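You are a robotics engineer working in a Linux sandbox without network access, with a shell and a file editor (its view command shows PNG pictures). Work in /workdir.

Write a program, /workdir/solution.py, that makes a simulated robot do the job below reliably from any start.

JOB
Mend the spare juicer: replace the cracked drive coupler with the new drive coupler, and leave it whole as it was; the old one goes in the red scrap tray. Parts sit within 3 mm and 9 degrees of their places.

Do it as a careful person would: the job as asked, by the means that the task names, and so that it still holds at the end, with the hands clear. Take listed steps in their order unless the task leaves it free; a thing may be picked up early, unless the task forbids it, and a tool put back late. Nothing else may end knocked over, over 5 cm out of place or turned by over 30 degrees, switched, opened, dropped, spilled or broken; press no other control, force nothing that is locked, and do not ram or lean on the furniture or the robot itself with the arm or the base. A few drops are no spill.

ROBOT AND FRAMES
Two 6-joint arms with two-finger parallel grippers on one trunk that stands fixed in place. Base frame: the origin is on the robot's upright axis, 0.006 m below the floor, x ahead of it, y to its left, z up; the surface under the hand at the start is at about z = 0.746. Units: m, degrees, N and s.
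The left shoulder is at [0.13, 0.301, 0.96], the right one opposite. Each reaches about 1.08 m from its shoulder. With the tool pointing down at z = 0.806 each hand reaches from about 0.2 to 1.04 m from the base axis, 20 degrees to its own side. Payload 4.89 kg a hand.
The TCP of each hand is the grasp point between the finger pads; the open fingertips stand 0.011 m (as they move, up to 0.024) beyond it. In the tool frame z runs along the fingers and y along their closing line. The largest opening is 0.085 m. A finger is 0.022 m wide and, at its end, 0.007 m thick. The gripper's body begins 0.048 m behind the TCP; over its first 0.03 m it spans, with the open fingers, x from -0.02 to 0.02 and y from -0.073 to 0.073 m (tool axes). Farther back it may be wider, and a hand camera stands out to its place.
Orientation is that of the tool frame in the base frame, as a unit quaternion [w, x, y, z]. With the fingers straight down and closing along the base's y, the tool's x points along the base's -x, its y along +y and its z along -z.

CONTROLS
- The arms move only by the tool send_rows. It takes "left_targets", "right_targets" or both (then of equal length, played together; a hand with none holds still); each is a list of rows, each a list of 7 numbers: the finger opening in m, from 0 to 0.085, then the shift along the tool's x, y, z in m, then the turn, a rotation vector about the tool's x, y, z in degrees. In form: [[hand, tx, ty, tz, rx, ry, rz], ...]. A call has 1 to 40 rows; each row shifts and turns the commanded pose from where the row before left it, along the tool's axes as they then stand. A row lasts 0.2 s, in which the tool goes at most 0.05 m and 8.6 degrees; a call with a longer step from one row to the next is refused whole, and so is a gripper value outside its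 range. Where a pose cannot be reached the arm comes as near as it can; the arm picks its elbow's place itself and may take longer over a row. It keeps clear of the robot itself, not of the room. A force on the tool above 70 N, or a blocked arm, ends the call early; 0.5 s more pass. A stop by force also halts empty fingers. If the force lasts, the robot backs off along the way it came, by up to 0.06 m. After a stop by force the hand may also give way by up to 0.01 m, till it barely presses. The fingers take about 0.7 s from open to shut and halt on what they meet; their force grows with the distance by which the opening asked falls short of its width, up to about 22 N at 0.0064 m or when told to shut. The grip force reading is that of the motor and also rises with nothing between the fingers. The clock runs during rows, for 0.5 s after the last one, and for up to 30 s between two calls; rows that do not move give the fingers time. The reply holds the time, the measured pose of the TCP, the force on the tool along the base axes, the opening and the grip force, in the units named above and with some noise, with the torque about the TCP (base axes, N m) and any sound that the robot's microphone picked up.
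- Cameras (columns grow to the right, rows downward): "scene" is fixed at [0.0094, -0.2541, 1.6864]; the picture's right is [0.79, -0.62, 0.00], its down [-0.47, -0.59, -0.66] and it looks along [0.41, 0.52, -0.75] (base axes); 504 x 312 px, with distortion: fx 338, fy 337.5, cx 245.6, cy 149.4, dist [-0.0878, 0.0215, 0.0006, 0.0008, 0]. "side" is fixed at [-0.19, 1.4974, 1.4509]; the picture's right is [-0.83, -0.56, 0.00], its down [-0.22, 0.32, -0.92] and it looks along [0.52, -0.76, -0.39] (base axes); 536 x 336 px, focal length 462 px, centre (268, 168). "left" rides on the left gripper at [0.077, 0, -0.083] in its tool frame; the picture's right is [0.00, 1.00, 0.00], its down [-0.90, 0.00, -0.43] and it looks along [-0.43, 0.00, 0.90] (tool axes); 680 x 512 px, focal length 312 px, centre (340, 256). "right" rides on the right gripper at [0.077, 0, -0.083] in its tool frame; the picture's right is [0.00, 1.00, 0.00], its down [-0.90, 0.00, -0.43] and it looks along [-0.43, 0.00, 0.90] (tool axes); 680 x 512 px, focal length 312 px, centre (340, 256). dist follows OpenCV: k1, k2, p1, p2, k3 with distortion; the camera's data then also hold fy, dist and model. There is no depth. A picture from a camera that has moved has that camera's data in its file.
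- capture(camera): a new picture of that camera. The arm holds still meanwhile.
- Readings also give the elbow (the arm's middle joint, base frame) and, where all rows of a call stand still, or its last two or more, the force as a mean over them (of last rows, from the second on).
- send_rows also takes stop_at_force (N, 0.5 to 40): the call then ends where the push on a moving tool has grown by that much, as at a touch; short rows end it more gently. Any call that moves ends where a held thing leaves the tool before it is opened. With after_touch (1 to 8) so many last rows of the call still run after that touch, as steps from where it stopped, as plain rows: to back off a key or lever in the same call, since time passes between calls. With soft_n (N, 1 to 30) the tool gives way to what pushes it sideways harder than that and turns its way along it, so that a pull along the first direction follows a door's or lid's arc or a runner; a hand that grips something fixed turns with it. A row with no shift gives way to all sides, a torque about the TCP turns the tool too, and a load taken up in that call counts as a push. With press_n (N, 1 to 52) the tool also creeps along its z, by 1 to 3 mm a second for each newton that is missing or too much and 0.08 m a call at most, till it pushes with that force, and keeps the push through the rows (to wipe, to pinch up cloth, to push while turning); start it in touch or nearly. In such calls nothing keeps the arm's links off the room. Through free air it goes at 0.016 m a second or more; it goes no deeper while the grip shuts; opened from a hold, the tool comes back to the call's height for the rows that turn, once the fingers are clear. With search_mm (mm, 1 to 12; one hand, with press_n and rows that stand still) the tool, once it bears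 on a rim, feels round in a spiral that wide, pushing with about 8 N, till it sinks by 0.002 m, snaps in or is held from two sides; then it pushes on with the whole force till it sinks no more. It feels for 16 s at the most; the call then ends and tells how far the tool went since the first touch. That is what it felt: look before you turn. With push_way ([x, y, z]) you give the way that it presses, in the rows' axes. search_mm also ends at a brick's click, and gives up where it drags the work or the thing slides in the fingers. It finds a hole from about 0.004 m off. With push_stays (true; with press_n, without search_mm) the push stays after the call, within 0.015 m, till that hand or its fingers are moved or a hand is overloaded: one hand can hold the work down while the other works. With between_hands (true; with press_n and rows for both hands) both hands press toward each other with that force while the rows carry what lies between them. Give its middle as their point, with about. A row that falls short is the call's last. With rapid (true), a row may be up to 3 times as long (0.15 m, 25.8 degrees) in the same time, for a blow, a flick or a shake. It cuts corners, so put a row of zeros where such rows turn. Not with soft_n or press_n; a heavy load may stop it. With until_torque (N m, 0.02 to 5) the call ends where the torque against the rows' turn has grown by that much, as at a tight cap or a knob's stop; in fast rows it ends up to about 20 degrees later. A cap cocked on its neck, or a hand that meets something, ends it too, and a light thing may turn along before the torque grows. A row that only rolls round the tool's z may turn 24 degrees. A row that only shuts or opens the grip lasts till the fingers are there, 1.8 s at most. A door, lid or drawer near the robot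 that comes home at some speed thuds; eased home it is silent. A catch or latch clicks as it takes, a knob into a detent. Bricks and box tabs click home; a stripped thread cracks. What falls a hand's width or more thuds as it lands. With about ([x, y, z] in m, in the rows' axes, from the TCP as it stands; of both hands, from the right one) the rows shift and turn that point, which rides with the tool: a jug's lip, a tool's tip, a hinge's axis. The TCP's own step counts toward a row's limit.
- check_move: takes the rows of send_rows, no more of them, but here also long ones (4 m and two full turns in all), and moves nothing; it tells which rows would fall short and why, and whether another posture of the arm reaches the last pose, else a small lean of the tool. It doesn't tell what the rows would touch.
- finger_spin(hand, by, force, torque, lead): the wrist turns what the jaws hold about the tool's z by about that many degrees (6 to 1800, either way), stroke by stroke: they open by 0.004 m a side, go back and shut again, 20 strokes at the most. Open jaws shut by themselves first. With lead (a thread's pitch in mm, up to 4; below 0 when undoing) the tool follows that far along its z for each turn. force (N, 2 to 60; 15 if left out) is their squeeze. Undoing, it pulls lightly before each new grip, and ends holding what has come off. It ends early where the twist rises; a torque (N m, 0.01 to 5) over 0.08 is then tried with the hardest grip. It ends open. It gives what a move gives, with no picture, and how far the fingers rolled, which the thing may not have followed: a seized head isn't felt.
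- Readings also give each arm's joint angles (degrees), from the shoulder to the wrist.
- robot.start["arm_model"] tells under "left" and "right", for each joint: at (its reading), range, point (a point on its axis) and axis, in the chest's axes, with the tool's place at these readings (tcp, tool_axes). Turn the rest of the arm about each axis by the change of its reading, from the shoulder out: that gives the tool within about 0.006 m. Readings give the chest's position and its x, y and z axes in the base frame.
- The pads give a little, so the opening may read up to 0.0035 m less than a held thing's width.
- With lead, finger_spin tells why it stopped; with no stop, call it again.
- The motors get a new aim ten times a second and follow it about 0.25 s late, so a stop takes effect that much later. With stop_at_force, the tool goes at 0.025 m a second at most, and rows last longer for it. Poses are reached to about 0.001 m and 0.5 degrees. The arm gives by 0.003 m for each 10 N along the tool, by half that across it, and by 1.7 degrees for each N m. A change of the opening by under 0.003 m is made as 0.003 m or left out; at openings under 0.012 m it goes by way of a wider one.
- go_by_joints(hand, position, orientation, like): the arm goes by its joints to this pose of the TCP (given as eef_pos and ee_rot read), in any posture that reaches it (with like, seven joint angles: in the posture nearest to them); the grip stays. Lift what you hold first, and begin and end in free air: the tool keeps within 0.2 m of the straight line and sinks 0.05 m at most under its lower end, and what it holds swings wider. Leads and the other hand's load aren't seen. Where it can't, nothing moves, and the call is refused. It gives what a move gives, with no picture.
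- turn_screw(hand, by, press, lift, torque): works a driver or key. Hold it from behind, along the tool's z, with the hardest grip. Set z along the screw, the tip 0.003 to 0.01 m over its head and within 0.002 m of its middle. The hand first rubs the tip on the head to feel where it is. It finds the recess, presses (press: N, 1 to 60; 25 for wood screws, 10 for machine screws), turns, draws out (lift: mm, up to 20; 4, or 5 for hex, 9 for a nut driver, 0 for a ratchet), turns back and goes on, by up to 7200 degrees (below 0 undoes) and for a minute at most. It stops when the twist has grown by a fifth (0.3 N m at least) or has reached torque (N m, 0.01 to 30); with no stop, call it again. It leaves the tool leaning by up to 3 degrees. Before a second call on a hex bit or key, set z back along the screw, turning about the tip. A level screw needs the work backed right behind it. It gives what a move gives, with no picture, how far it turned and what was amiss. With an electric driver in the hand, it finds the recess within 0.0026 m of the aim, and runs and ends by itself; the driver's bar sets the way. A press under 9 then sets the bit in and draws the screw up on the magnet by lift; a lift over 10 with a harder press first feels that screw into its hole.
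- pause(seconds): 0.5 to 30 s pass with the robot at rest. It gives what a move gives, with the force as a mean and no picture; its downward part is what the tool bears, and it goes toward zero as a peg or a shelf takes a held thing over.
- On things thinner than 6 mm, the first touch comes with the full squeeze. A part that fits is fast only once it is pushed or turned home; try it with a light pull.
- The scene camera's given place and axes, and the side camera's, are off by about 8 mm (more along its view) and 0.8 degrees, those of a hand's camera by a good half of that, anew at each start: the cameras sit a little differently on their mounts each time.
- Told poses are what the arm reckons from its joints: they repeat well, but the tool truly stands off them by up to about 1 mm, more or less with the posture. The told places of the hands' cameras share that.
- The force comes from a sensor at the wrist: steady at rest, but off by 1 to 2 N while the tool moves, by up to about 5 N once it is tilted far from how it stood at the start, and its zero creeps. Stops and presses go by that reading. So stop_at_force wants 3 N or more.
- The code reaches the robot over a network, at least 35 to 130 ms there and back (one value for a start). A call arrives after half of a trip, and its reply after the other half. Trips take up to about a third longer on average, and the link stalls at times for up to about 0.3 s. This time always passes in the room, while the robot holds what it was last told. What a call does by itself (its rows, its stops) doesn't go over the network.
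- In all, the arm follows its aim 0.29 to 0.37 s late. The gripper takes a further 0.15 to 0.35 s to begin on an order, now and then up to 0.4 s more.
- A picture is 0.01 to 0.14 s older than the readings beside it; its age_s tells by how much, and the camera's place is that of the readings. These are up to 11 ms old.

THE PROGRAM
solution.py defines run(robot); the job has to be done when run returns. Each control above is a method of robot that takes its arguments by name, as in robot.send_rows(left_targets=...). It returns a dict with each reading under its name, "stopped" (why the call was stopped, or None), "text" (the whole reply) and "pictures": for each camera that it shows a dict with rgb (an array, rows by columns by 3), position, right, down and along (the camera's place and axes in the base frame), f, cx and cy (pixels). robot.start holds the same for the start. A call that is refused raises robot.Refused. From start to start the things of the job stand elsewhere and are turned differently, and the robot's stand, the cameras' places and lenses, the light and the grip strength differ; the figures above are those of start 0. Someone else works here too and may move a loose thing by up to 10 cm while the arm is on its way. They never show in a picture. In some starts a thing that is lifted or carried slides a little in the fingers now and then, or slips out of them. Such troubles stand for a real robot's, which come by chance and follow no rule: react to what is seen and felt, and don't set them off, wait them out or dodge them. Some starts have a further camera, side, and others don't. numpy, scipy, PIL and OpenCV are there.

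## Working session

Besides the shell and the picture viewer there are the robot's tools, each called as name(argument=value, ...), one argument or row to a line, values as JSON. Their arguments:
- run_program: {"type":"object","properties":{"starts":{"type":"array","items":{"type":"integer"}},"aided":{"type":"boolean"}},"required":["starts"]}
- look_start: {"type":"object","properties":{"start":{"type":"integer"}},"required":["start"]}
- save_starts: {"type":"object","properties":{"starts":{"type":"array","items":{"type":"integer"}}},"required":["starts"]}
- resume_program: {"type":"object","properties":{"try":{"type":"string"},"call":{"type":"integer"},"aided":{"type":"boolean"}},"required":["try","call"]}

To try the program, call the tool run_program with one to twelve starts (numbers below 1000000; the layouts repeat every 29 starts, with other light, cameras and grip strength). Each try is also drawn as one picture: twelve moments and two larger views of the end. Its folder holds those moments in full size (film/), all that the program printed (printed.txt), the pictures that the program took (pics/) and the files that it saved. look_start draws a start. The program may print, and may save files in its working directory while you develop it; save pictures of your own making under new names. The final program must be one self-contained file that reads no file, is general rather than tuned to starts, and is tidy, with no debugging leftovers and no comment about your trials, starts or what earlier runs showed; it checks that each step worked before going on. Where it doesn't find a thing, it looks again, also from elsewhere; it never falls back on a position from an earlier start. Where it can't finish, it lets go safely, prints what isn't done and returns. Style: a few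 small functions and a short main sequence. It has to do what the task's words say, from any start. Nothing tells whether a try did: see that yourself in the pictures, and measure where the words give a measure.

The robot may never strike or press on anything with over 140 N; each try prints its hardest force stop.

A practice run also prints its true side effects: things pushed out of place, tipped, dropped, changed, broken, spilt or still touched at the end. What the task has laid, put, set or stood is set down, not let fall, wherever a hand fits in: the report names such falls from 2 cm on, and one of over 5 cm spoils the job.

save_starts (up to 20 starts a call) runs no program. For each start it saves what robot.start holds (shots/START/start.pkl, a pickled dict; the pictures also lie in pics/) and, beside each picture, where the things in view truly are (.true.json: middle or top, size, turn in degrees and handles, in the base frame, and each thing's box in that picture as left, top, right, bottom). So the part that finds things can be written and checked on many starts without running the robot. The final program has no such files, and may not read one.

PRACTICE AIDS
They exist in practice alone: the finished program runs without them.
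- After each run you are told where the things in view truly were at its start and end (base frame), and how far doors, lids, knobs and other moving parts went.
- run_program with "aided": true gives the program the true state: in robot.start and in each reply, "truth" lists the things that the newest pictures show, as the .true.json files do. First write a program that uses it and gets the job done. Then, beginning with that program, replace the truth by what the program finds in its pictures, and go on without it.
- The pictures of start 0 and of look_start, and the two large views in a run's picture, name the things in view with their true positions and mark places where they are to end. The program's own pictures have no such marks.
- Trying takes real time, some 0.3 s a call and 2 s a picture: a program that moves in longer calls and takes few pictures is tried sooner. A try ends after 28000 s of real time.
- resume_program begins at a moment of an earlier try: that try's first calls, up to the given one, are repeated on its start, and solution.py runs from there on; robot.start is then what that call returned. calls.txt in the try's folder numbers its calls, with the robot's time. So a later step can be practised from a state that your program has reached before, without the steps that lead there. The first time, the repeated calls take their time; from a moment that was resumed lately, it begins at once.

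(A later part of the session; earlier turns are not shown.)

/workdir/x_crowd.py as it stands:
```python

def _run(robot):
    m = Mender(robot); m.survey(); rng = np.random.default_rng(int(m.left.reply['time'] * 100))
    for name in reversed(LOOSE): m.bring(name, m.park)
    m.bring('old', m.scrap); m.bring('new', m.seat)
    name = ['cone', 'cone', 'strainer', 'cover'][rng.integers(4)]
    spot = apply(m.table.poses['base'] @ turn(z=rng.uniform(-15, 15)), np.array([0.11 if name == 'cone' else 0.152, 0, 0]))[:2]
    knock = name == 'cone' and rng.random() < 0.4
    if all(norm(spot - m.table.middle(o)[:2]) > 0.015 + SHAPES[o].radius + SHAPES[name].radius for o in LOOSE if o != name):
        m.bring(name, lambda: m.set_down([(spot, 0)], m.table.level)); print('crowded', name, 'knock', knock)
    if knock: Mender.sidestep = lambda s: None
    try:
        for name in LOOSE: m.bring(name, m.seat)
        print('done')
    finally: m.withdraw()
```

```bash
cd /workdir && cat src/e_table.py
```

```text
class Table(Scene):
    """The scene with the table top: what is bare, what stands tall on it and where the tray is."""

    def __init__(self):
        super().__init__()
        self.level, self.white, self.tray = 0.746, np.zeros(3), None
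        self.top, self.bare, self.tall = (np.full(GRID.shape[:2], value) for value in (True, False, False))

    def flat(self, view, image, height=0.0):
        """An image laid out on the grid at this height over the table; nan where the view doesn't reach."""
        points = np.dstack([GRID, np.full(GRID.shape[:2], self.level + height)])
        cells = sample(image, self.project(view, points))
        cells[~self.in_view(view, points) | (unit(view.told[:3, 3] - points)[..., 2] < 0.5)] = np.nan
        return cells

    def coloured(self, logs, colour):
        r, g, b = np.moveaxis(logs - self.white, -1, 0)
        return {'white': (b + g > 1) & (r - b < 0.35), 'light': (b + g > 0.55) & (r - b < 0.35), 'blue': b - r > 0.3,
                'warm': (r - b > 0.3) & (g - b > 0.1), 'red': (r - g > 0.15) & (g - b < r - g)}[colour]

    def mostly(self, logs, colour):
        """The cells that have this colour in most of the views that show them."""
        return self.coloured(logs, colour).sum(0) > np.isfinite(logs[..., 0]).sum(0) / 2

    def chart(self, views):
        """Tell the bare table by its being smooth and of the colour that surrounds the juicer."""
        self.level, apart = self.poses['base'][2, 3], norm(GRID - self.poses['base'][:2, 3], axis=2)
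        ring, cells = abs(apart - 0.13) < 0.03, []
        for view in views:
            slope = np.hypot(cv2.Sobel(view.log, -1, 1, 0), cv2.Sobel(view.log, -1, 0, 1)).max(2) / 8
            image = np.dstack([view.log, cv2.dilate(slope, None)])
            cells.append(self.flat(view, image))
            cells[-1][self.behind(view, 'base', 1.3) | self.behind(view, 'strainer', 1.3)] = np.nan
        logs, slopes = np.array(cells)[..., :3], np.array(cells)[..., 3]
        hues = logs - logs.mean(3, keepdims=True)
        self.white = np.nanmedian(hues[:, ring], axis=(0, 1))
        plain = np.zeros_like(ring)
        for like in (norm(hues - self.white, axis=3) < 0.13) & (slopes < 0.06) & (logs.mean(3) < 0.5):
            like = ndimage.binary_opening(like, iterations=2)
            plain |= ndimage.binary_propagation(depth_in(like) > 0.06, mask=like)
        labels = ndimage.label(plain)[0]
        self.bare = labels == np.bincount(labels[ring & plain], minlength=1).argmax()
        hull = cv2.convexHull(cv2.findNonZero(np.uint8(self.bare)))
        self.top = cv2.fillConvexPoly(np.uint8(self.bare), hull, 1) > 0
        taken = ~self.bare & (apart > 0.1) & (self.top | self.mostly(logs, 'white') & (depth_in(~self.top) < 0.15))
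        broad = depth_in(depth_in(~taken) < 0.015) > 0.075
        self.tall = (depth_in(~broad) < 0.095) & ~self.bare & (apart > 0.1)

    def behind(self, view, name, size):
        """The cells that are hidden from the view by a ball round this part, so many times as wide as it."""
        eye, points = view.told[:3, 3], np.dstack([GRID, np.full(GRID.shape[:2], self.level)])
        apart = norm(np.cross(unit(points - eye), self.middle(name) - eye), axis=2)
        return apart < size * SHAPES[name].radius * self.scale

    def find_tray(self, view):
        """The tray is a red rectangle on the table."""
        red = self.coloured(self.flat(view, view.log, 0.02), 'red') & self.top
        red = ndimage.binary_opening(ndimage.binary_fill_holes(red), iterations=2)
        for outline in cv2.findContours(np.uint8(red), cv2.RETR_EXTERNAL, cv2.CHAIN_APPROX_NONE)[0]:
            middle, sides, _ = cv2.minAreaRect(outline)
            middle = GRID[0, 0] + np.flip(middle) * CELL
            if (0.075 < min(sides) * CELL and max(sides) * CELL < 0.2 and norm(middle - self.middle('bowl')[:2]) > 0.11
                    and cv2.contourArea(outline) > 0.8 * np.prod(sides)):
                self.tray, self.tall = middle, self.tall & (norm(GRID - middle, axis=2) > 0.13)
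                return True
        return False

    def in_tray(self, name):
        return self.tray is not None and norm(self.middle(name)[:2] - self.tray) < 0.04

    def obstacles(self, but=None):
        """Upright cylinders (x, y, radius, bottom, top) round the table and all that stands on it."""
        found = [(0, 0, 9, 0, self.level)]
        found += [(*cell, 0.01, 0, self.level + 0.31) for cell in GRID[::4, ::4][self.tall[::4, ::4]]]
        if self.tray is not None:
            found.append((*self.tray, 0.095, 0, self.level + 0.035))
        for name, pose in self.poses.items():
            if name != but:
                radius = 0.035 if tilt(pose) > 45 else SHAPES[name].profile[:, 0].max()
                found.append((*self.middle(name)[:2], radius * self.scale, 0, self.span(name, pose)[1]))
                if name == 'bowl':
                    x, y, z = apply(pose, SPOUT * self.scale)
                    found.append((x, y, 0.018, pose[2, 3], z))
        return np.array(found)

    def room_for(self, name):
        """Spots all over the grid, and how much free table there would be round this part at each."""
        room = depth_in(self.bare)
        for x, y, radius, _ in self.obstacles(but=name)[1:]:
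            room = np.minimum(room, norm(GRID - (x, y), axis=2) - radius)
        return GRID[::6, ::6].reshape(-1, 2), room[::6, ::6].ravel() - SHAPES[name].radius * self.scale

    def likely(self, views, names, postures, height, where=True):
        """Poses in which the parts may be, the likeliest first, wherever the table shows their colour."""
        logs = np.array([self.flat(view, view.log, height) for view in views])
        for (view, cells), name in product(zip(views, logs), set(self.poses) - set(names)):
            cells[self.behind(view, name, 1.05)] = np.nan
        votes = ndimage.binary_erosion(self.mostly(logs, PARTS[names[0]].colour)) & self.top & ~self.tall & where
        tiles = np.unique(np.round(GRID[votes] / 0.06), axis=0) * 0.06
        guesses = [shift(*tile) @ posture for tile, posture in product(tiles, postures)]
        poses = self.rank(views, names, guesses, offsets(0.036, 0.004))
        return [pose for pose in poses if norm(GRID[votes] - pose[:2, 3], axis=1).min() < 0.03]

    def spot_juicer(self, views):
        """Poses in which the strainer may be, first those with the likeliest juicer round it."""
        def likeness(strainer):
            self.assemble(strainer)
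            return self.match(views, WHOLE, offsets(0.015, 0.003, np.linspace(-0.02, 0.02, 5)), blur=2, doubt=300).max()

        height = PARTS['strainer'].seat * self.scale
        guesses = self.likely(views, ['strainer'], [shift(z=self.level + height)], height)
        return sorted(guesses[:12], key=likeness, reverse=True)
```

```bash
cd /workdir && cat src/g_job.py
```

```text
# ---------------------------------------------------------------- handling the parts

TRIES = 7
OVERVIEWS = [(0.42, 0.4, 0), (0.42, 0.0, 0), (0.66, 0.0, 10), (0.75, 0.4, 10)]  # x, y, lean
CLOSE_UPS = [(90, 0), (0, 30), (-90, 0)]  # side, lean
RAMP = [-0.06, -0.04, -0.02, 0, 0, 0, -0.02, -0.04, -0.06]  # how a path climbs to a high point and leaves it


def nudges(twists):
    """Small shifts, in a spiral, and turns with which to feel for a seat."""
    for step, twist in product(range(8), twists):
        yield turn(z=137.5 * step) @ shift(0.0008 * step ** 0.5) @ turn(z=twist - 137.5 * step)


def overlaps(balls, obstacles):
    """For each ball that is over or under an obstacle, how far it would have to go aside, up or down to clear it."""
    z, radius = balls[:, 2:3], balls[:, 3:]
    aside = radius + obstacles[:, 2] + 0.01 - norm(balls[:, None, :2] - obstacles[:, :2], axis=2)
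    return np.array([aside, obstacles[:, 4] - z + radius, z + radius + 0.01 - obstacles[:, 3]])[:, aside > 0]


def crowding(balls, others):
    """By how much two sets of balls come too close to each other."""
    gaps = norm(balls[:, None, :3] - others[:, :3], axis=2) - balls[:, 3:] - others[:, 3]
    return np.maximum(0, 0.025 - gaps).sum()


class Mender:
    """The left hand looks and carries; the right one steadies the juicer."""

    def __init__(self, robot):
        self.robot, self.left, self.right = robot, Arm(robot, 'left'), Arm(robot, 'right')
        self.table, self.stack = Table(), list(WHOLE)
        self.held, self.in_hand = None, None

    # ------------------------------------------------------------ getting about

    def bulk(self, arm, hand):
        """Balls round the arm and its load with the hand there, and by how much that overtaxes it."""
        balls, strain = arm.limbs(hand)
        if self.held and arm is self.left:
            load, radius = hand @ self.in_hand, SHAPES[self.held].radius * self.table.scale
            balls = np.vstack([balls, [*load[:2, 3], self.table.span(self.held, load)[0] + radius, radius]])
        return balls, strain

    def trouble(self, arm, hands, target=None):
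        """For each pose of the hand, how far it is out of reach or in the way of things other than the target.

        Only to get at a target may it go under something.
        """
        obstacles = self.table.obstacles(but=self.held)
        if target is not None:
            obstacles = obstacles[norm(obstacles[:, :2] - target[:2], axis=1) > np.minimum(obstacles[:, 2], 0.06)]
        found = []
        for hand in hands:
            balls, strain = self.bulk(arm, hand)
            aside, up, down = overlaps(balls, obstacles)
            ways_out = [3 * aside, up] if target is None else [3 * aside, up, 3 * down]
            found.append(3 * strain + np.min(ways_out, axis=0).max(initial=0))
        return np.array(found)

    def best(self, options, target=None):
        """Of (pose, cost) pairs for the left hand, the cheapest pose; a leaning one has to be free and in reach."""
        hands, costs = zip(*options)
        trouble = self.trouble(self.left, hands, target)
        for index in np.argsort(costs + 300 * trouble):
            lean = tilt(hands[index])
            if lean < 7 or (lean < 25 or trouble[index] < 0.01) and self.left.reaches(hands[index]):
                return hands[index]
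        raise Missed('there is no room for the hand')

    def travel(self, arm, goal):
        """Go to goal over the top of whatever stands on the way."""
        path = [arm.hand()] + arm.between(arm.hand(), goal, 0.035)
        obstacles = self.table.obstacles(but=self.held)
        needs = [pose[2, 3] + overlaps(self.bulk(arm, pose)[0], obstacles)[1].max() + 0.02 for pose in path]
        heights = ndimage.grey_dilation(needs, structure=RAMP, mode='nearest')
        path = [shift(z=max(0, height - pose[2, 3])) @ pose for pose, height in zip(path, heights)]
        if needs[-1] - 0.02 < goal[2, 3]:
            return arm.move(*path, goal)
        if arm.follow(path, 0.04) or arm.feel(goal, 6):
            raise Missed('the hand met something')

    # ------------------------------------------------------------ looking

    def picture(self):
        picture = self.robot.capture(camera='left')['pictures']['left']
        return View(picture, self.left.hand(), self.left.read('opening'))

    def look(self, point, height, angle=None, lean=0):
        """A picture from about this height over a point, with the camera on the side that angle gives."""
        self.left.grip = 0 if self.held else OPEN
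        over = self.left.facing(point)
        side = 0 if angle is None else angle - yaw(over)
        options = []
        for more, off, back in product(range(-24, 50, 8), (0, 45, -45, 90, -90, 180), (0, 0.04, 0.1, 0.2)):
            hand = over @ turn(y=lean + more) @ turn(z=side + off) @ shift(z=height + back)
            options.append((hand, abs(more) / 30 + abs(off) / 60 + back * 10))
        self.travel(self.left, self.best(options))
        return self.picture()

    def overviews(self, aside=0):
        for x, y, lean in OVERVIEWS:
            self.travel(self.left, shift(x, y + aside, 1.21) @ turn(z=180) @ turn(y=lean))
            yield self.picture()

    def around(self, point):
        """Pictures of the table round a point, then of all of it."""
        point = np.r_[point[:2], self.table.level]
        for height, angle in ((0.26, 0), (0.3, 100), (0.3, -100)):
            yield self.look(point, height, yaw(self.left.facing(point)) + angle)
        yield from self.overviews()

    def survey(self):
        """Find the juicer, the tray, the new coupler and the free parts of the table."""
        self.stand_by()
        tried = np.zeros((0, 3))
        for aside in (0, 0.08, -0.04, 0.14, 0.04):
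            table = self.table = Table()
            far = list(self.overviews(aside))
            guesses = [guess for guess in table.spot_juicer(far) if sum(norm(tried - guess[:3, 3], axis=1) < 0.05) < 2]
            if not guesses:
                continue
            table.poses, tried = {'strainer': guesses[0]}, np.vstack([tried, guesses[0][:3, 3]])
            top = tried[-1] + (0, 0, 0.095)
            with suppress(Missed):
                near = [self.look(top, 0.06, yaw(self.left.facing(top)) + angle, lean) for angle, lean in CLOSE_UPS]
                if table.calibrate(near, far):
                    table.chart(far + near)
                    any(map(table.find_tray, far))
                    return self.search('new', chain(far, self.around(top)), top, 1)
        raise Failed('the juicer was not found')

    def recognise(self, view, names, span=0.02):
        """Fit the parts to a picture, near where they are thought to be; tell whether they are there."""
        table, first = self.table, names[0]
        last = table.poses[first]
        square = first in COUPLERS and tilt(last) < 45
        angles = range(-40, 50, 10) if square else range(-30, 31, 2) if span > 0.02 else (0,)
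        guess = shift(*last[:3, 3]) @ turn(z=yaw(last)) if tilt(last) < 6 else last
        turned = [guess @ turn(z=angle) for angle in angles]
        guesses = [guess] + table.rank([view], names, turned, offsets(span, 0.002))[:2]
        if first == 'base':
            there = table.choose([view], names, guesses, [0.005, 0.005, 0, 0, 0, 2]) > 0.38
        else:
            score, pose = table.choose([view], names, guesses, [0.005, 0.005, 0.001, 0, 0, 5]), table.poses[first]
            leaning = table.fit([view], names, [0.005, 0.005, 0.004, 8, 8, 5])
            if tilt(last) < 45 and leaning < score + 0.1:
                table.poses[first] = pose
            if square:
                quarters = round((yaw(table.poses['base']) - yaw(pose)) / 90)
                table.poses[first] = table.poses[first] @ turn(z=90 * quarters)
            there = max(score, leaning) > PARTS[first].sure
        if not there:
            table.place(names, last)
        return there

    def inspect(self, names):
        """Look at the parts from close by; tell whether they are there."""
        for _ in range(3):
            pose = self.table.poses[names[-1]]
            top = np.r_[self.table.middle(names[-1])[:2], self.table.summit(names)]
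            if not self.recognise(self.look(top, 0.045, yaw(pose)), names):
                return False
            if norm(self.table.middle(names[-1])[:2] - top[:2]) < 0.015:
                return True
        return False

    def search(self, name, views, last, radius):
        """Find a part, standing or lying, on the juicer or on the table, in a widening circle round a point."""
        table, names, seat = self.table, [name], self.table.seat(name)
        postures, perches = table.postures(name, FALLEN.get(name, ()), [table.level]), []
        if name in table.poses and norm(last[:2] - seat[:2, 3]) < 0.1:
            leans, floors = ASKEW if name in LOOSE else FALLEN[name], seat[2, 3] + np.arange(0, 0.025, 0.006)
            perches = [shift(*seat[:2, 3]) @ posture for posture in table.postures(name, leans, floors)]

        def among(guesses, enough):
            return table.choose(pair, names, guesses, [0.005, 0.005, 0.001, 2, 2, 10]) > enough and self.inspect(names)

        for count, pair in enumerate(pairwise(views)):
            if perches and name in LOOSE and among([seat], 0.75 * PARTS[name].sure):
                return
            circle = norm(GRID - last[:2], axis=2) < radius + 0.1 * count
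            guesses = table.likely(pair, names, postures, 0.02, circle)[:10]
            if among(guesses + table.rank(pair, names, perches, offsets(0.039, 0.003))[:5], 0.3):
                return
        raise Failed(f'the {LABELS[name]} was not found')

    def locate_juicer(self):
        """Bring up to date where the juicer stands, with all that sits on it."""
        table = self.table
        fixed = {name: table.poses[name] for name in self.stack if name not in LOOSE}
        if not self.inspect(self.stack):
            views = self.around(table.middle('base'))
            if not any(self.recognise(view, self.stack, 0.11) and self.inspect(self.stack) for view in views):
                raise Failed('the juicer was lost from sight')
        if 'bowl' in self.stack and norm((table.poses['base'] - fixed['base'])[:2, 3]) < PLAY:
            table.poses.update(fixed)

    def locate_tray(self):
        table = self.table
        if not any(map(table.find_tray, self.overviews() if table.tray is None else self.around(table.tray))):
            raise Failed('the scrap tray was not found')

    def locate(self, name, afresh):
        """Bring up to date where a part is."""
        last = self.table.middle(name)
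        if name in self.stack or name == 'new':
            self.locate_juicer()
        if name not in self.stack and (afresh or not self.inspect([name])):
            self.search(name, self.around(last), last, 0.14)

    def confirm(self, name, pose, within=0.007):
        """Make sure that a part stands where it was put."""
        self.table.poses[name] = pose
        there, found = self.inspect([name]), self.table.poses[name]
        if not there or norm((found - pose)[:3, 3]) > within or tilt(found) > 5:
            raise Missed('it did not stay where it was put')

    def check_hold(self, view):
        """See how the held part sits in the fingers; tell whether that could be made out."""
        if self.left.read('opening') < 0.4 * PARTS[self.held].width:
            raise Missed('it slipped out of the fingers')
        weight = -self.left.read('force')[2]
        if weight > 10:
            self.left.feel(shift(z=-0.15) @ view.hand, weight)
            self.release()
            raise Missed('the juicer came up with it')
        names, turns = [self.held], self.held in PERIODS
        guesses = [view.hand @ self.in_hand @ turn(z=angle) for angle in ((0, -10, 10) if turns else (0,))]
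        guesses += self.table.rank([view], names, guesses, offsets(0.008, 0.001, np.arange(-0.01, 0.006, 0.001)))[:1]
        seen = self.table.choose([view], names, guesses, [0.002, 0.002, 0.003, 2, 2, 4 * turns]) > 0.27
        if seen:
            self.in_hand = inv(view.hand) @ self.table.poses[self.held]
        return seen

    # ------------------------------------------------------------ taking and putting down

    def grasps(self, name):
        """Ways to take a part where it is, as (pose of the hand, cost)."""
        pose, part, scale = self.table.poses[name], PARTS[name], self.table.scale
        if tilt(pose) > 45:
            pose = pose @ turn(z=heading(-pose[2]))  # close level, however it has rolled
        radius, height = np.multiply(part.pinch, scale)
        sides = range(-180, 180, 30) if radius else (0, 90, -90, 180)
        for side, way, lean in product(sides, {radius, -radius}, (0,) if radius else range(-120, 121, 10)):
            grasp = turn(z=side) @ shift(0, way, height) @ turn(y=lean) @ shift(z=fingertip(part.width * scale) - 0.011)
            if name != 'bowl' or grasp[0, 3] < 0.7 * radius:
                hand, askew = pose @ grasp, abs(side) / 200 + abs(lean) / 10 + 2 * (abs(lean) > 90)
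                yield hand, askew + tilt(hand) ** 2 / 600 + norm(hand[:2, 3] - self.left.shoulder[:2])

    def reach_for(self, name):
        """Bring the left hand before a part, if it can so that it may seat it too; return where it grips."""
        table = self.table
        hands, costs = zip(*self.grasps(name))
        carry = shift(z=0.065) @ table.seat(name) @ inv(table.poses[name])
        costs += np.minimum(0.9, 100 * self.trouble(self.left, [carry @ hand for hand in hands], table.middle('base')))
        hand = self.best(zip(hands, costs), table.middle(name))
        self.travel(self.left, hand @ shift(z=0.05))
        return hand

    def grip(self, name, approach):
        part = PARTS[name]
        self.left.grip = part.gap
        hand = approach(name)
        self.left.feel(hand, 6)
        if norm((self.left.hand() - hand)[:3, 3]) > 0.006:
            raise Missed('the fingers met something')
        self.left.fingers(0)
        if not 0.4 * part.width < self.left.read('opening') < part.width * self.table.scale + 0.01:
            raise Missed('the fingers did not get it')
        self.held, self.in_hand = name, inv(self.left.hand()) @ self.table.poses[name]
        self.stack = [other for other in self.stack if other != name]

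    def pick(self, name):
        table, pose = self.table, self.table.poses[name]
        off_axis = norm((pose - table.poses['base'])[:2, 3])
        stuck = name in COUPLERS and off_axis < 0.006 and tilt(pose) < 10
        self.grip(name, self.steady if stuck else self.reach_for)
        rise = table.summit(self.stack) - table.span(name, pose)[0] + 0.02 if off_axis < 0.06 else 0.04
        self.left.move(shift(z=rise) @ self.left.hand(), step=0.008)
        if stuck:
            self.left.move(shift(z=0.05) @ self.left.hand())
            self.stand_by()
        elif self.trouble(self.left, [self.left.hand()])[0] > 0.01:
            self.sidestep()

    def sidestep(self):
        """Take the hand and its load aside to where the way up is free, such as out from under the spout."""
        steps = [(turn(z=angle)[:2, 0] * way, way) for way, angle in product(np.arange(7) / 100, range(0, 360, 30))]
        self.left.move(self.best((shift(*step) @ self.left.hand(), 20 * way) for step, way in steps), step=0.008)

    def two_handed(self, name):
        """Ways for the left hand to take a coupler while the right one is on the juicer's collar, with their costs."""
        collar = self.right.facing(apply(self.table.poses['base'], COLLAR * self.table.scale))
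        hands = [hand for hand, _ in self.grasps(name) if tilt(hand) < 8]
        troubles = self.trouble(self.left, hands, collar[:, 3])
        for swing, lean in product(range(-45, 46, 15), (50, 58)):
            hold = collar @ turn(z=swing) @ shift(0.002, 0, 0.009) @ turn(y=lean) @ shift(z=fingertip(self.right.grip))
            holds = [hold, hold @ shift(z=0.14)]
            balls = np.vstack([self.right.limbs(pose)[0] for pose in holds])
            cost = 300 * self.trouble(self.right, holds, collar[:, 3]).max() + abs(swing) / 100
            for hand, trouble in zip(hands, troubles):
                yield hand, hold, cost + 300 * trouble + 30 * crowding(self.left.limbs(hand)[0], balls)

    def steady(self, name):
        """Bring the left hand over a coupler and hold the juicer down with the right one; return where it grips."""
        self.right.grip = 0.052 * self.table.scale
        hand, hold, _ = min(self.two_handed(name), key=lambda option: option[2])
        self.travel(self.left, hand @ shift(z=0.1))
        self.travel(self.right, shift(z=0.02) @ hold @ shift(z=0.14))
        self.right.move(shift(z=0.012) @ hold, step=0.015)
        if not self.right.feel(shift(z=-0.012) @ hold):
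            raise Missed('the right hand did not find the juicer')
        self.right.press(42, 3, push_stays=True)
        return hand

    def stand_by(self):
        """Take the right hand out of the left one's way."""
        if tilt(self.right.hand()) > 30:
            if self.right.read('force')[2] > 15:
                self.right.press(2, 2)
            self.right.move(shift(z=0.015) @ self.right.hand(), step=0.008)
            self.right.move(self.right.hand() @ shift(z=0.14), step=0.02)
        self.travel(self.right, self.right.facing(self.right.shoulder + (0.3, -0.2, 0.24)))

    def lower(self, hand):
        """Lower the held part until it bears on something."""
        width = self.left.read('opening')
        self.left.feel(hand)
        if self.left.read('opening') < 0.8 * width - 0.001:
            raise Missed('it slipped in the fingers')

    def release(self):
        self.table.poses[self.held] = self.left.hand() @ self.in_hand
        self.left.fingers(PARTS[self.held].gap)
        self.held = None
        self.left.move(self.left.hand() @ shift(z=0.05), step=0.012)

    def set_down(self, spots, floor):
        """Stand the held part on the best of these (spot, cost) pairs."""
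        table, name, options = self.table, self.held, []
        askew = tilt(self.in_hand)
        leans = np.arange(0, max(31, askew - 40), 10) if name in FALLEN else (0,)  # it rights itself when let go
        for (spot, cost), off, lean in product(spots, range(-180, 180, 45), leans):
            turned = turn(z=yaw(table.poses['base']) + off)
            x, y = lean * unit(-(turned @ inv(self.in_hand))[:2, 2] if askew > 40 else self.left.shoulder[:2] - spot)
            pose = table.rest(name, shift(*spot) @ turn(-y, x) @ turned, floor)
            options.append((pose @ inv(self.in_hand), cost + abs(off) / 45 + lean / 5))
        hands, costs = zip(*options)
        costs += 300 * np.array([self.left.limbs(shift(z=0.08) @ hand)[1] for hand in hands])
        hand = self.best(zip(hands, costs), table.tray if floor > table.level else None)
        self.travel(self.left, shift(z=0.07) @ hand)
        known = self.check_hold(self.picture())
        self.lower(shift(z=-0.014) @ hand)
        pose = self.left.hand() @ self.in_hand
        if known and abs(table.span(name, pose)[0] - floor) > 0.011:
            table.bare &= norm(GRID - pose[:2, 3], axis=2) > 0.04
            raise Missed('it did not come down on a free spot')
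        self.release()
        self.confirm(name, shift(*pose[:2, 3], floor) @ turn(z=yaw(pose)), within=0.03)

    def park(self):
        """Stand the held part on a free spot near the juicer, with room to work at both."""
        spots, room = self.table.room_for(self.held)
        reach, apart = (norm(spots - point[:2], axis=1) for point in (self.left.shoulder, self.table.middle('base')))
        lacks = [0.5 * (0.12 - room), 5 * (0.06 - room), 500 * (0.02 - room), abs(apart - 0.26),
                 20 * (abs(reach - 0.57) - 0.2), 20 * (0.32 - spots[:, 0])]
        costs = np.maximum(0, lacks).sum(0)
        self.set_down([(spots[index], costs[index]) for index in np.argsort(costs)[:80]], self.table.level)

    def scrap(self):
        """Stand the cracked coupler in the tray."""
        self.locate_tray()
        self.set_down([(self.table.tray, 0)], self.table.level + 0.004)
        self.locate_tray()
        if not self.table.in_tray('old'):
            raise Missed('it is not in the tray')

    def push_home(self, hand):
        """Lower the held part toward its seat; return by how much it stays short of it."""
        self.lower(shift(z=-0.006) @ hand)
        short = (self.left.hand() - hand)[2, 3]
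        if self.held in COUPLERS and -0.005 < short < 0.028:
            for force, seconds in ((22, 3), (38, 3), (52, 8), (2, 2)):
                self.left.press(force, seconds)
            short = (self.left.hand() - hand)[2, 3]
            self.left.feel(shift(z=short) @ hand, 10)  # the push may have cocked it
            return max(0, short)
        return short

    def seat(self):
        """Put the held part on the juicer, feeling for the way in."""
        table, name, part = self.table, self.held, PARTS[self.held]
        guide = table.poses[part.guide]
        angle = yaw(guide if name == 'cone' else table.poses['base'])
        goal = shift(*guide[:2, 3], table.level + part.seat * table.scale) @ turn(z=angle)
        above = clear = table.summit(self.stack) - goal[2, 3] + 0.015
        self.travel(self.left, shift(z=clear) @ goal @ inv(self.in_hand))
        for nudge in nudges(part.twists):
            view = self.picture()
            if not self.check_hold(view) or tilt(self.in_hand) > 8:
                break
            if name in ('new', 'cone') and table.match([view], self.stack) < 0.4:
                break
            hand = goal @ nudge @ inv(self.in_hand)
            self.left.move(shift(z=above - 0.002) @ hand)
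            short = self.push_home(hand)
            if short < -0.005:
                break
            if short < 0.003:
                self.release()
                self.confirm(name, goal)
                return self.settle(name, goal)
            above = min(clear, short + 0.025)
            self.left.move(shift(z=above) @ hand, step=0.008)
        self.left.move(shift(z=clear) @ self.left.hand(), step=0.008)
        self.park()
        self.check_juicer()
        raise Missed('it did not go in')

    def check_juicer(self):
        """See where the juicer stands now; loose parts that have been knocked askew on it are fitted afresh."""
        self.locate_juicer()
        fitted = [name for name in self.stack if name in LOOSE]
        if fitted and self.table.askew(self.picture(), fitted):
            self.stack = [name for name in self.stack if name not in LOOSE]
            for name in reversed(fitted):
                self.bring(name, self.park)
            self.locate_juicer()
            for name in fitted:
                self.bring(name, self.seat)

    def settle(self, name, goal):
        """Line a seated part up with the juicer: the coupler may have moved it, the others slide in their play."""
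        if name in COUPLERS:
            self.table.poses[name] = goal
            self.inspect(self.stack + [name])
        for _ in range(2):
            pose = self.table.poses[name]
            way = (self.table.poses['base'] - pose)[:2, 3]
            if name in LOOSE and norm(way) > 0.0016:
                self.grip(name, self.reach_for)
                self.left.feel(shift(*way) @ self.left.hand())
                self.release()
                self.confirm(name, shift(*way) @ pose)
        self.stack.append(name)

    def recover(self):
        """After a step that failed: let go of nothing that is held, and get both hands into free air."""
        self.left.send(np.zeros((8, 6)))
        if self.held and self.left.read('opening') < 0.4 * PARTS[self.held].width:
            self.table.poses[self.held] = self.table.rest(self.held, self.left.hand() @ self.in_hand, self.table.level)
            self.held = None
        if not self.held and self.left.grip == 0:
            self.left.fingers(min(OPEN, self.left.read('opening') + 0.02))
        self.left.follow([shift(z=0.06) @ self.left.hand()], 0.012)
        self.stand_by()

    def bring(self, name, put):
        """Take a part and put it somewhere; one that had fallen over is stood up first."""
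        for attempt in range(TRIES):
            try:
                if not self.held:
                    self.locate(name, afresh=attempt > 0)
                    if put == self.scrap and self.table.in_tray(name):
                        return
                    self.pick(name)
                upright = self.check_hold(self.picture()) and tilt(self.in_hand) < 8
                if upright or put != self.seat:
                    return put()
                self.park()
            except Missed as trouble:
                print(f'{LABELS[name]}: {trouble}; trying again')
                self.recover()
        raise Failed(f'the {LABELS[name]} could not be put in its place')

    def undone(self):
        steps = [f'fitting the {LABELS[name]}' for name in ['new'] + LOOSE if name not in self.stack]
        return steps if self.table.in_tray('old') else ['scrapping the cracked coupler'] + steps

    def withdraw(self):
        """Set down what is still held and take both hands clear."""
        with suppress(Failed, Missed, self.robot.Refused):
            self.recover()
            if self.held:
                self.park()
        if self.held:
            self.left.feel(shift(z=self.table.level - self.left.hand()[2, 3]) @ self.left.hand())
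            self.left.fingers(PARTS[self.held].gap)
        self.left.follow([shift(z=max(0, 1.1 - self.left.hand()[2, 3])) @ self.left.hand()], 0.03)


def run(robot):
    mender = Mender(robot)
    try:
        mender.survey()
        for name in reversed(LOOSE):
            mender.bring(name, mender.park)
        mender.bring('old', mender.scrap)
        for name in ['new'] + LOOSE:
            mender.bring(name, mender.seat)
        mender.check_juicer()
        print('The juicer is mended.')
    except Exception as trouble:
        print(f'Stopped: {trouble}. Not done:', ', '.join(mender.undone()))
    mender.withdraw()
```

```bash
cd /workdir && cat src/f_arm.py
```

```text
# ---------------------------------------------------------------- moving

OPEN = 0.085
FLIP = np.diag([1.0, -1, -1, 1])


class Arm:
    """One arm. In its hand's frame z points from the TCP to the wrist, and x to the camera."""

    def __init__(self, robot, side):
        self.robot, self.side, self.reply, self.grip = robot, side, robot.start, OPEN
        self.shoulder = np.add(robot.start['chest position'], robot.start['arm_model'][side]['point'][0])

    def read(self, name):
        return np.array(self.reply[f'{self.side}_{name}'])

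    def hand(self):
        pose = shift(*self.read('eef_pos'))
        pose[:3, :3] = Rotation.from_quat(np.roll(self.read('ee_rot'), -1)).as_matrix()
        return pose @ FLIP

    def facing(self, point):
        """The upright hand at this point, its camera toward the shoulder."""
        return shift(*point) @ turn(z=heading(self.shoulder[:2] - point[:2]))

    def limbs(self, hand):
        """Balls (x, y, z, radius) round the arm with its hand there, and by how much that overtaxes it."""
        outward, wrist = np.sign(self.shoulder[1]), hand[:3, 3] + 0.242 * hand[:3, 2]
        out = norm((wrist - self.shoulder)[:2])
        aside = np.degrees(np.arcsin(min(1, 0.134 / out)))
        left = turn(z=heading(wrist - self.shoulder) + outward * aside)[:3, 1]
        back = unit(np.cross(hand[:3, 2], left))
        reach = wrist + 0.1 * back + outward * 0.134 * left - self.shoulder
        forearm = unit(np.sqrt(max(0, 0.667 - reach @ reach)) * np.cross(unit(reach), left) - reach)
        balls = [(*wrist, 0.06), (*(wrist + 0.1 * back), 0.06)]
        balls += [(*(self.shoulder + reach + way * forearm), 0.06) for way in (0, 0.08, 0.16)]
        half, tip = (self.grip or self.read('opening')) / 2, fingertip(self.grip)
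        fingers = [(0, half + 0.003, 0.012 - tip, 0.012), (0, half + 0.014, 0.022, 0.018), (0, 0.048, 0.062, 0.026)]
        for x, y, z, r in fingers + [(0, 0, 0.115, 0.045), (0, 0, 0.175, 0.045), (0.08, 0, 0.093, 0.025)]:
            balls += [(*apply(hand, np.array([x, side, z])), r) for side in {y, -y}]
        excess = [norm(reach) - 0.805, 0.145 - norm(reach), 0.24 - out, 0.29 - norm(wrist[:2]),
                  -0.95 - back @ hand[:3, 0], (tilt(hand) - 63) / 100]
        return np.array(balls), np.maximum(excess, 0).sum()

    def between(self, start, goal, step):
        """Poses from start to goal, in a swing round the shoulder that keeps the wrist within its range."""
        ends = []
        for pose in (start, goal):
            bearing = heading(pose[:3, 3] - self.shoulder) + 180
            ends.append(np.r_[split(turn(z=-bearing) @ shift(*-self.shoulder) @ pose), bearing])
        change = ends[1] - ends[0]
        length = np.hypot(norm(change[:3]), min(ends[0][0], ends[1][0]) * np.radians(change[6]))
        angle = norm(change[3:5]) + abs(change[5] + change[6]) + 0.5 * abs(change[6])
        count = int(max(length / step, angle / 7.5)) + 1
        return [shift(*self.shoulder) @ turn(z=way[6]) @ join(way) for way in np.linspace(*ends, count + 1)[1:]]

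    def steps(self, path):
        """The shifts and turns that lead the tool from each pose of the hand to the next."""
        moves = [inv(a @ FLIP) @ b @ FLIP for a, b in pairwise(path)]
        return [[*move[:3, 3], *Rotation.from_matrix(move[:3, :3]).as_rotvec(degrees=True)] for move in moves]

    def targets(self, steps):
        return {f'{self.side}_targets': [[float(value) for value in (self.grip, *step)] for step in steps]}

    def reaches(self, goal):
        """Ask the robot whether the hand can get to goal from above, and back off from it."""
        way = self.between(self.hand(), shift(z=0.07) @ goal, 0.05)[::-3][::-1]
        steps = self.steps([self.hand(), *way, goal, goal @ shift(z=0.05)])
        return 'fall short' not in self.robot.check_move(**self.targets(steps))['text']

    def send(self, steps, **options):
        """Play rows; tell why they were stopped, if they were."""
        for first in range(0, len(steps), 40):
            self.reply = self.robot.send_rows(**self.targets(steps[first:first + 40]), **options)
            if self.reply['stopped']:
                break
        return self.reply['stopped']

    def follow(self, goals, step, **options):
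        path = [self.hand()]
        for goal in goals:
            path += self.between(path[-1], goal, step)
        return self.send(self.steps(path + 2 * path[-1:]), **options)

    def move(self, *goals, step=0.04):
        """Go through free air and make sure of arriving."""
        for path, tolerance in ((goals, 0.002), (goals[-1:], 0.004), (goals[-1:], 0.008)):
            stopped = self.follow(path, step)
            if stopped and (f'{self.side} hand' in stopped or 'held thing' not in stopped):
                raise Missed(stopped)
            miss = norm((self.hand() - goals[-1])[:3, 3])
            if miss < tolerance:
                return
            if miss > 0.03 and len(goals) > 1:
                break
        raise Missed(f'the {self.side} arm fell short')

    def feel(self, goal, force=4):
        """Go slowly toward goal, up to the first touch."""
        return self.follow([goal], 0.004, stop_at_force=force)

    def press(self, force, seconds, **options):
        """Push straight down with this force."""
        down = -(self.hand() @ FLIP)[2, :3]
        self.send(np.zeros((5 * seconds, 6)), press_n=force, push_way=down.tolist(), **options)

    def fingers(self, opening):
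        self.grip = opening
        self.send(np.zeros((1, 6)))
```

```bash
cd /workdir && sed -i 's/for x, y, radius, _ in self.obstacles(but=name)\[1:\]:/for x, y, radius in self.obstacles(but=name)[1:, :3]:/' src/e_table.py && grep -n "1:, :3" src/e_table.py && python3 build.py x_crowd.py && cat src/a_geo.py src/b_shape.py src/c_parts.py src/z_debug.py
```

```text
89:        for x, y, radius in self.obstacles(but=name)[1:, :3]:
1264 lines
"""Mend the spare juicer: take it apart, swap the drive coupler and build it up again."""
from collections import namedtuple
from contextlib import suppress
from itertools import chain, pairwise, product

import cv2
import numpy as np
from numpy.linalg import inv, norm
from scipy import ndimage
from scipy.optimize import least_squares
from scipy.spatial.transform import Rotation


class Failed(Exception):
    """The job cannot go on."""


class Missed(Exception):
    """A step did not work and may be tried again."""


# ---------------------------------------------------------------- poses (4 x 4; metres, degrees)

def shift(x=0.0, y=0.0, z=0.0):
    pose = np.eye(4)
    pose[:3, 3] = x, y, z
    return pose


def turn(x=0.0, y=0.0, z=0.0):
    pose = np.eye(4)
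    pose[:3, :3] = cv2.Rodrigues(np.radians([x, y, z]))[0]
    return pose


def apply(pose, points):
    return points @ pose[:3, :3].T + pose[:3, 3]


def unit(vectors):
    return vectors / (norm(vectors, axis=-1, keepdims=True) + 1e-12)


def wrap(angle, period=360):
    return (angle + period / 2) % period - period / 2


def heading(vector):
    return np.degrees(np.arctan2(vector[1], vector[0]))


def tilt(pose):
    return np.degrees(np.arccos(np.clip(pose[2, 2], -1, 1)))


def split(pose):
    """A pose as x, y, z, its lean about the base's x and y, and its yaw."""
    lean = tilt(pose) * unit(np.array([-pose[1, 2], pose[0, 2]]))
    return np.r_[pose[:3, 3], lean, heading((turn(*-lean) @ pose)[:, 0])]


def join(values):
    return shift(*values[:3]) @ turn(*values[3:5]) @ turn(z=values[5])


def yaw(pose):
    return split(pose)[5]


# ---------------------------------------------------------------- what the parts look like

class Shape:
    """A turned profile (radius, height) plus blocks (x, x, y, y, z, z), given in mm; x points to the spout."""

    def __init__(self, profile, blocks=()):
        self.profile = np.array(profile) / 1000
        self.blocks = np.reshape(blocks, (-1, 3, 2)) / 1000
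        self.hull = np.vstack([self.profile, self.profile[1] * (1, 0), self.blocks[:, ::2, 1]])
        self.radius, self.height = self.hull.max(0)
        section = cv2.fillPoly(np.zeros((256, 256), np.uint8), [np.int32(self.profile * 2000 + (0, 8))], 1)
        self.section = cv2.erode(section, np.ones((3, 3))) > 0
        self.straight = list(self.block_edges())

    def circles(self, eye):
        """Sharp bends of the profile show all round, soft ones only on the outline."""
        sides = unit(np.diff(self.profile, axis=0))
        for (r, z), below, above in zip(self.profile[1:], sides, sides[1:]):
            a = np.linspace(0, 2 * np.pi, int(20 + 1000 * r), endpoint=False)
            sight = np.c_[z - eye[2] + 0 * a, eye[0] * np.cos(a) + eye[1] * np.sin(a) - r]
            shows = (below @ above < 0.7) | ((sight @ below) * (sight @ above) < 0)
            yield np.c_[r * np.cos(a), r * np.sin(a), z + 0 * a, -np.sin(a), np.cos(a), 0 * a][shows]

    def block_edges(self):
        for block in self.blocks:
            for a, b in product(np.array(list(product(*block))), repeat=2):
                if np.count_nonzero(b - a) == 1 and (b - a).sum() > 0.005:
                    points = np.linspace(a, b, int(norm(b - a) / 0.0025) + 2)[1:-1]
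                    yield np.c_[points, 0 * points + unit(b - a)]

    def outlines(self, eye):
        for a, b in zip(self.profile, self.profile[1:]):
            if b[1] - a[1] > 0.004:
                r, z = np.linspace(a, b, int(norm(b - a) / 0.0025) + 2)[1:-1].T
                slope = (b[0] - a[0]) / (b[1] - a[1])
                cos = (r + slope * (eye[2] - z)) / norm(eye[:2])
                for side in (-1, 1):
                    angle = np.arctan2(eye[1], eye[0]) + side * np.arccos(np.clip(cos, -1, 1))
                    c, s = np.cos(angle), np.sin(angle)
                    yield np.c_[r * c, r * s, z, slope * c, slope * s, 1 + 0 * z][abs(cos) < 0.9]

    def edges(self, eye):
        """Points and directions of the edges that may show from the eye."""
        return np.hsplit(np.concatenate([*self.straight, *self.circles(eye), *self.outlines(eye)]), 2)

    def holds(self, points):
        x, y, z = np.moveaxis(points, -1, 0)
        inside = self.section[tuple(np.clip([z * 2000 + 8, np.hypot(x, y) * 2000], 0, 255).astype(int))]
        for block in self.blocks:
            inside |= ((points > block[:, 0] + 0.0002) & (points < block[:, 1] - 0.0002)).all(-1)
        return inside


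class Reamer(Shape):
    """A dome with twelve ribs on a round rim; their feet draw a star."""

    def __init__(self, profile):
        super().__init__(profile)
        (r, self.rim), a = self.profile[3], np.linspace(0, 2 * np.pi, 97)
        star = np.c_[r * self.ribs(a) * np.cos(a), r * self.ribs(a) * np.sin(a), self.rim + 0 * a]
        self.straight = [np.c_[(star[1:] + star[:-1]) / 2, unit(np.diff(star, axis=0))]]

    def ribs(self, angle):
        return 1 - 0.155 * np.sin(6 * angle) ** 2

    def holds(self, points):
        x, y, z = np.moveaxis(points, -1, 0)
        size = np.where(z > self.rim, self.ribs(np.arctan2(y, x)) + 0.02, 1)
        return super().holds(np.stack([x / size, y / size, z], -1))


@SHAPES@

# seat: height of its foot on the juicer; guide: the part that centres it; twists: turns to try if it
# doesn't go in; sure: how well its edges have to match; pinch: radius and height at which the pads
# take it; width: what they take; gap: their opening on the way there.
Part = namedtuple('Part', 'seat guide twists colour sure pinch width gap')
PARTS = {
    'old': Part(0.0936, 'base', (0,), 'warm', 0.42, (0, 0.044), 0.015, 0.036),
    'new': Part(0.0936, 'base', (0, 3, -3), 'blue', 0.42, (0, 0.037), 0.015, 0.036),
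    'bowl': Part(0.0936, 'base', (0, 1.3, -1.3), 'warm', 0.52, (0.0638, 0.037), 0.005, 0.03),
    'strainer': Part(0.1321, 'bowl', (0,), 'light', 0.52, (0.0584, 0.031), 0.004, 0.028),
    'cone': Part(0.1376, 'new', (0, 30, -30), 'light', 0.32, (0, 0.016), 0.05, 0.075),
    'cover': Part(0.1505, 'strainer', (0,), 'light', 0.38, (0, 0.064), 0.024, 0.05),
}
PERIODS = {'bowl': 360, 'cone': 30}  # the turn after which it looks the same
FALLEN = {'old': (76, 102, 126), 'new': (102,), 'cone': (103, 121)}  # its tilts when it lies or leans
ASKEW = (15, 35, 55)  # the tilts of a loose part that is caught on the juicer
SPOUT = np.array([0.08, 0, 0.026])  # the top of the bowl's spout
COLLAR = np.array([0, 0, 0.1012])  # the top of the ring round the coupler's seat
PLAY = 0.003  # how far the loose parts can shift on the juicer
LOOSE = ['bowl', 'strainer', 'cone', 'cover']
WHOLE = ['base', 'old'] + LOOSE
COUPLERS = ['old', 'new']
LABELS = {'base': 'juicer', 'old': 'cracked coupler', 'new': 'new coupler', **{name: name for name in LOOSE}}




# ---- debug harness (practice builds only)
import pickle, time, traceback
np.set_printoptions(precision=1, suppress=True, linewidth=220)
_OUT = open('out.txt', 'w'); _LOG = []; _TT = {}; _M = []
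_N = dict(cover='juicer cover', cone='reamer cone', strainer='pulp strainer', bowl='juicer bowl', old='cracked drive coupler', new='new drive coupler', base='spare juicer')
def _say(*a): print('%3.0f c%d' % (max(_M[0].left.reply['time'], _M[0].right.reply['time']), _M[1]), *a, file=_OUT, flush=True)
def _v(p): return split(p) * [1e3, 1e3, 1e3, 1, 1, 1]
def _err(k):
    tb = _M[0].table
    if _N[k] not in _TT or k not in tb.poses: return ''
    t = _TT[_N[k]]; h = dict(cover=.0712, cone=.0543, strainer=.0333, bowl=.0543, old=.0635, new=.0635, base=.1142)[k]
    c = apply(tb.poses[k], np.array([.0145 if k == 'bowl' else 0, 0, h / 2]) * tb.scale)
    return 'ERR %s %s yaw %.1f tilt %.1f/%d' % (k, 1e3 * (c - t['centre']), wrap(yaw(tb.poses[k]) - t['yaw'] + 90, 360 if k in ('bowl', 'base') else 90), tilt(tb.poses[k]), t['tilt'])
def _wrap(cls, name, after=None, before=None):
    f = getattr(cls, name)
    def g(self, *a, **k):
        if before: before(self, a, k)
        r = f(self, *a, **k)
        if after: after(self, a, k, r)
        return r
    setattr(cls, name, g)
for _n in ('locate', 'pick', 'park', 'scrap', 'seat', 'search', 'recover', 'steady', 'confirm', 'grip', 'sidestep', 'check_juicer'):
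    _wrap(Mender, _n, before=lambda s, a, k, n=_n: _say('>', n, a[:1] or s.held))
_wrap(Mender, 'release', before=lambda s, a, k: s.held == 'new' and _say('   felt press [%.1f]' % (1e3 * ((s.left.hand() @ s.in_hand)[2, 3] - s.table.level - .0936 * s.table.scale))))
_wrap(Mender, 'best', lambda s, a, k, r: (lambda t: t > 0 and _say('   TROUBLE %.0f' % (1e3 * t)))(s.trouble(s.left, [r], *a[1:])[0]))

_DROPS = set()
_lower = Mender.lower
def _dropping(s, hand):
    key = s.held, 'seat' if norm((hand - s.table.poses['base'])[:2, 3]) < 0.075 else 'park'
    if key in _DROPS:
        _DROPS.remove(key); _say('DROP', *key)
        rng = np.random.default_rng(int(s.left.reply['time'] * 100))
        s.left.move(shift(*rng.normal(0, 0.0015, 2), -0.028 if key[1] == 'park' else 0.005) @ s.left.hand() @ turn(*rng.normal(0, 2, 3)))
        s.left.fingers(PARTS[s.held].gap); s.left.send(np.zeros((3, 6))); s.left.fingers(0)
        if s.left.read('opening') < 0.002: raise Missed('it slipped in the fingers')
    return _lower(s, hand)
Mender.lower = _dropping
_wrap(Mender, '__init__', lambda s, a, k, r: _M.extend([s, 0]))
_wrap(Mender, 'recognise', lambda s, a, k, r: _say('   rec', r, _err(a[1][0])))
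_wrap(Scene, 'choose', lambda s, a, k, r: _say('   fit p%d' % (len(_LOG) - 1), '+'.join(a[1]), '%.2f' % r, _v(s.poses[a[1][0]]), _err(a[1][0])))
_wrap(Scene, 'calibrate', lambda s, a, k, r: _say('calib %.3f' % s.scale, s.match(a[0] + a[1], WHOLE) * 100, _v(s.mount)))
_wrap(Mender, 'check_hold', lambda s, a, k, r: _say('   hold', _v(s.in_hand)))
_wrap(Table, 'find_tray', lambda s, a, k, r: _say('   tray', r, s.tray if s.tray is None else s.tray * 1e3, _TT.get('red scrap tray', {}).get('centre')))
_wrap(Arm, 'feel', lambda s, a, k, r: _say('   felt', s.side, 1e3 * (s.hand() - a[0])[:3, 3]))
_wrap(Arm, 'send', lambda s, a, k, r: _say('     ', s.side[0], len(a[0]), _v(s.hand()), 'F', s.read('force'), 'o %.1f' % (1e3 * s.read('opening')), s.read('grip_force'), (r or '')[:80],
      [l for l in s.reply['text'].split('\n') if not l.startswith(('left', 'right', 'time', 'chest', 'stopped'))] or ''))
class _Spy:
    def __init__(s, robot): s.r, s.start, s.Refused = robot, robot.start, robot.Refused
    def send_rows(s, **k): _M[1] += 1; return s.r.send_rows(**k)
    def check_move(s, **k):
        _M[1] += 1; r = s.r.check_move(**k)
        if "short" in r["text"]: _say("   NOREACH", r["text"][r["text"].find("(") + 1:][:60])
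        return r
    def capture(s, **k):
        _M[1] += 1; r = s.r.capture(**k); _TT.update({t['name']: t for t in r.get('truth') or []}); m = _M[0]
        p = dict(r['pictures']['left']); p.pop('rgb')
        _LOG.append(dict(pic=p, hand=m.left.hand(), opening=m.left.read('opening'), truth=dict(_TT), poses=dict(m.table.poses), scale=m.table.scale, mount=m.table.mount, held=m.held, in_hand=m.in_hand, stack=list(m.stack)))
        return r
_run = run
def run(robot):
    try: _run(_Spy(robot))
    except Failed as e: print('FAILED', e)
    except Exception: print(traceback.format_exc()[-500:])
    finally:
        _say('cpu', time.process_time()); pickle.dump((_LOG, vars(_M[0].table)), open('log.pkl', 'wb'))
```

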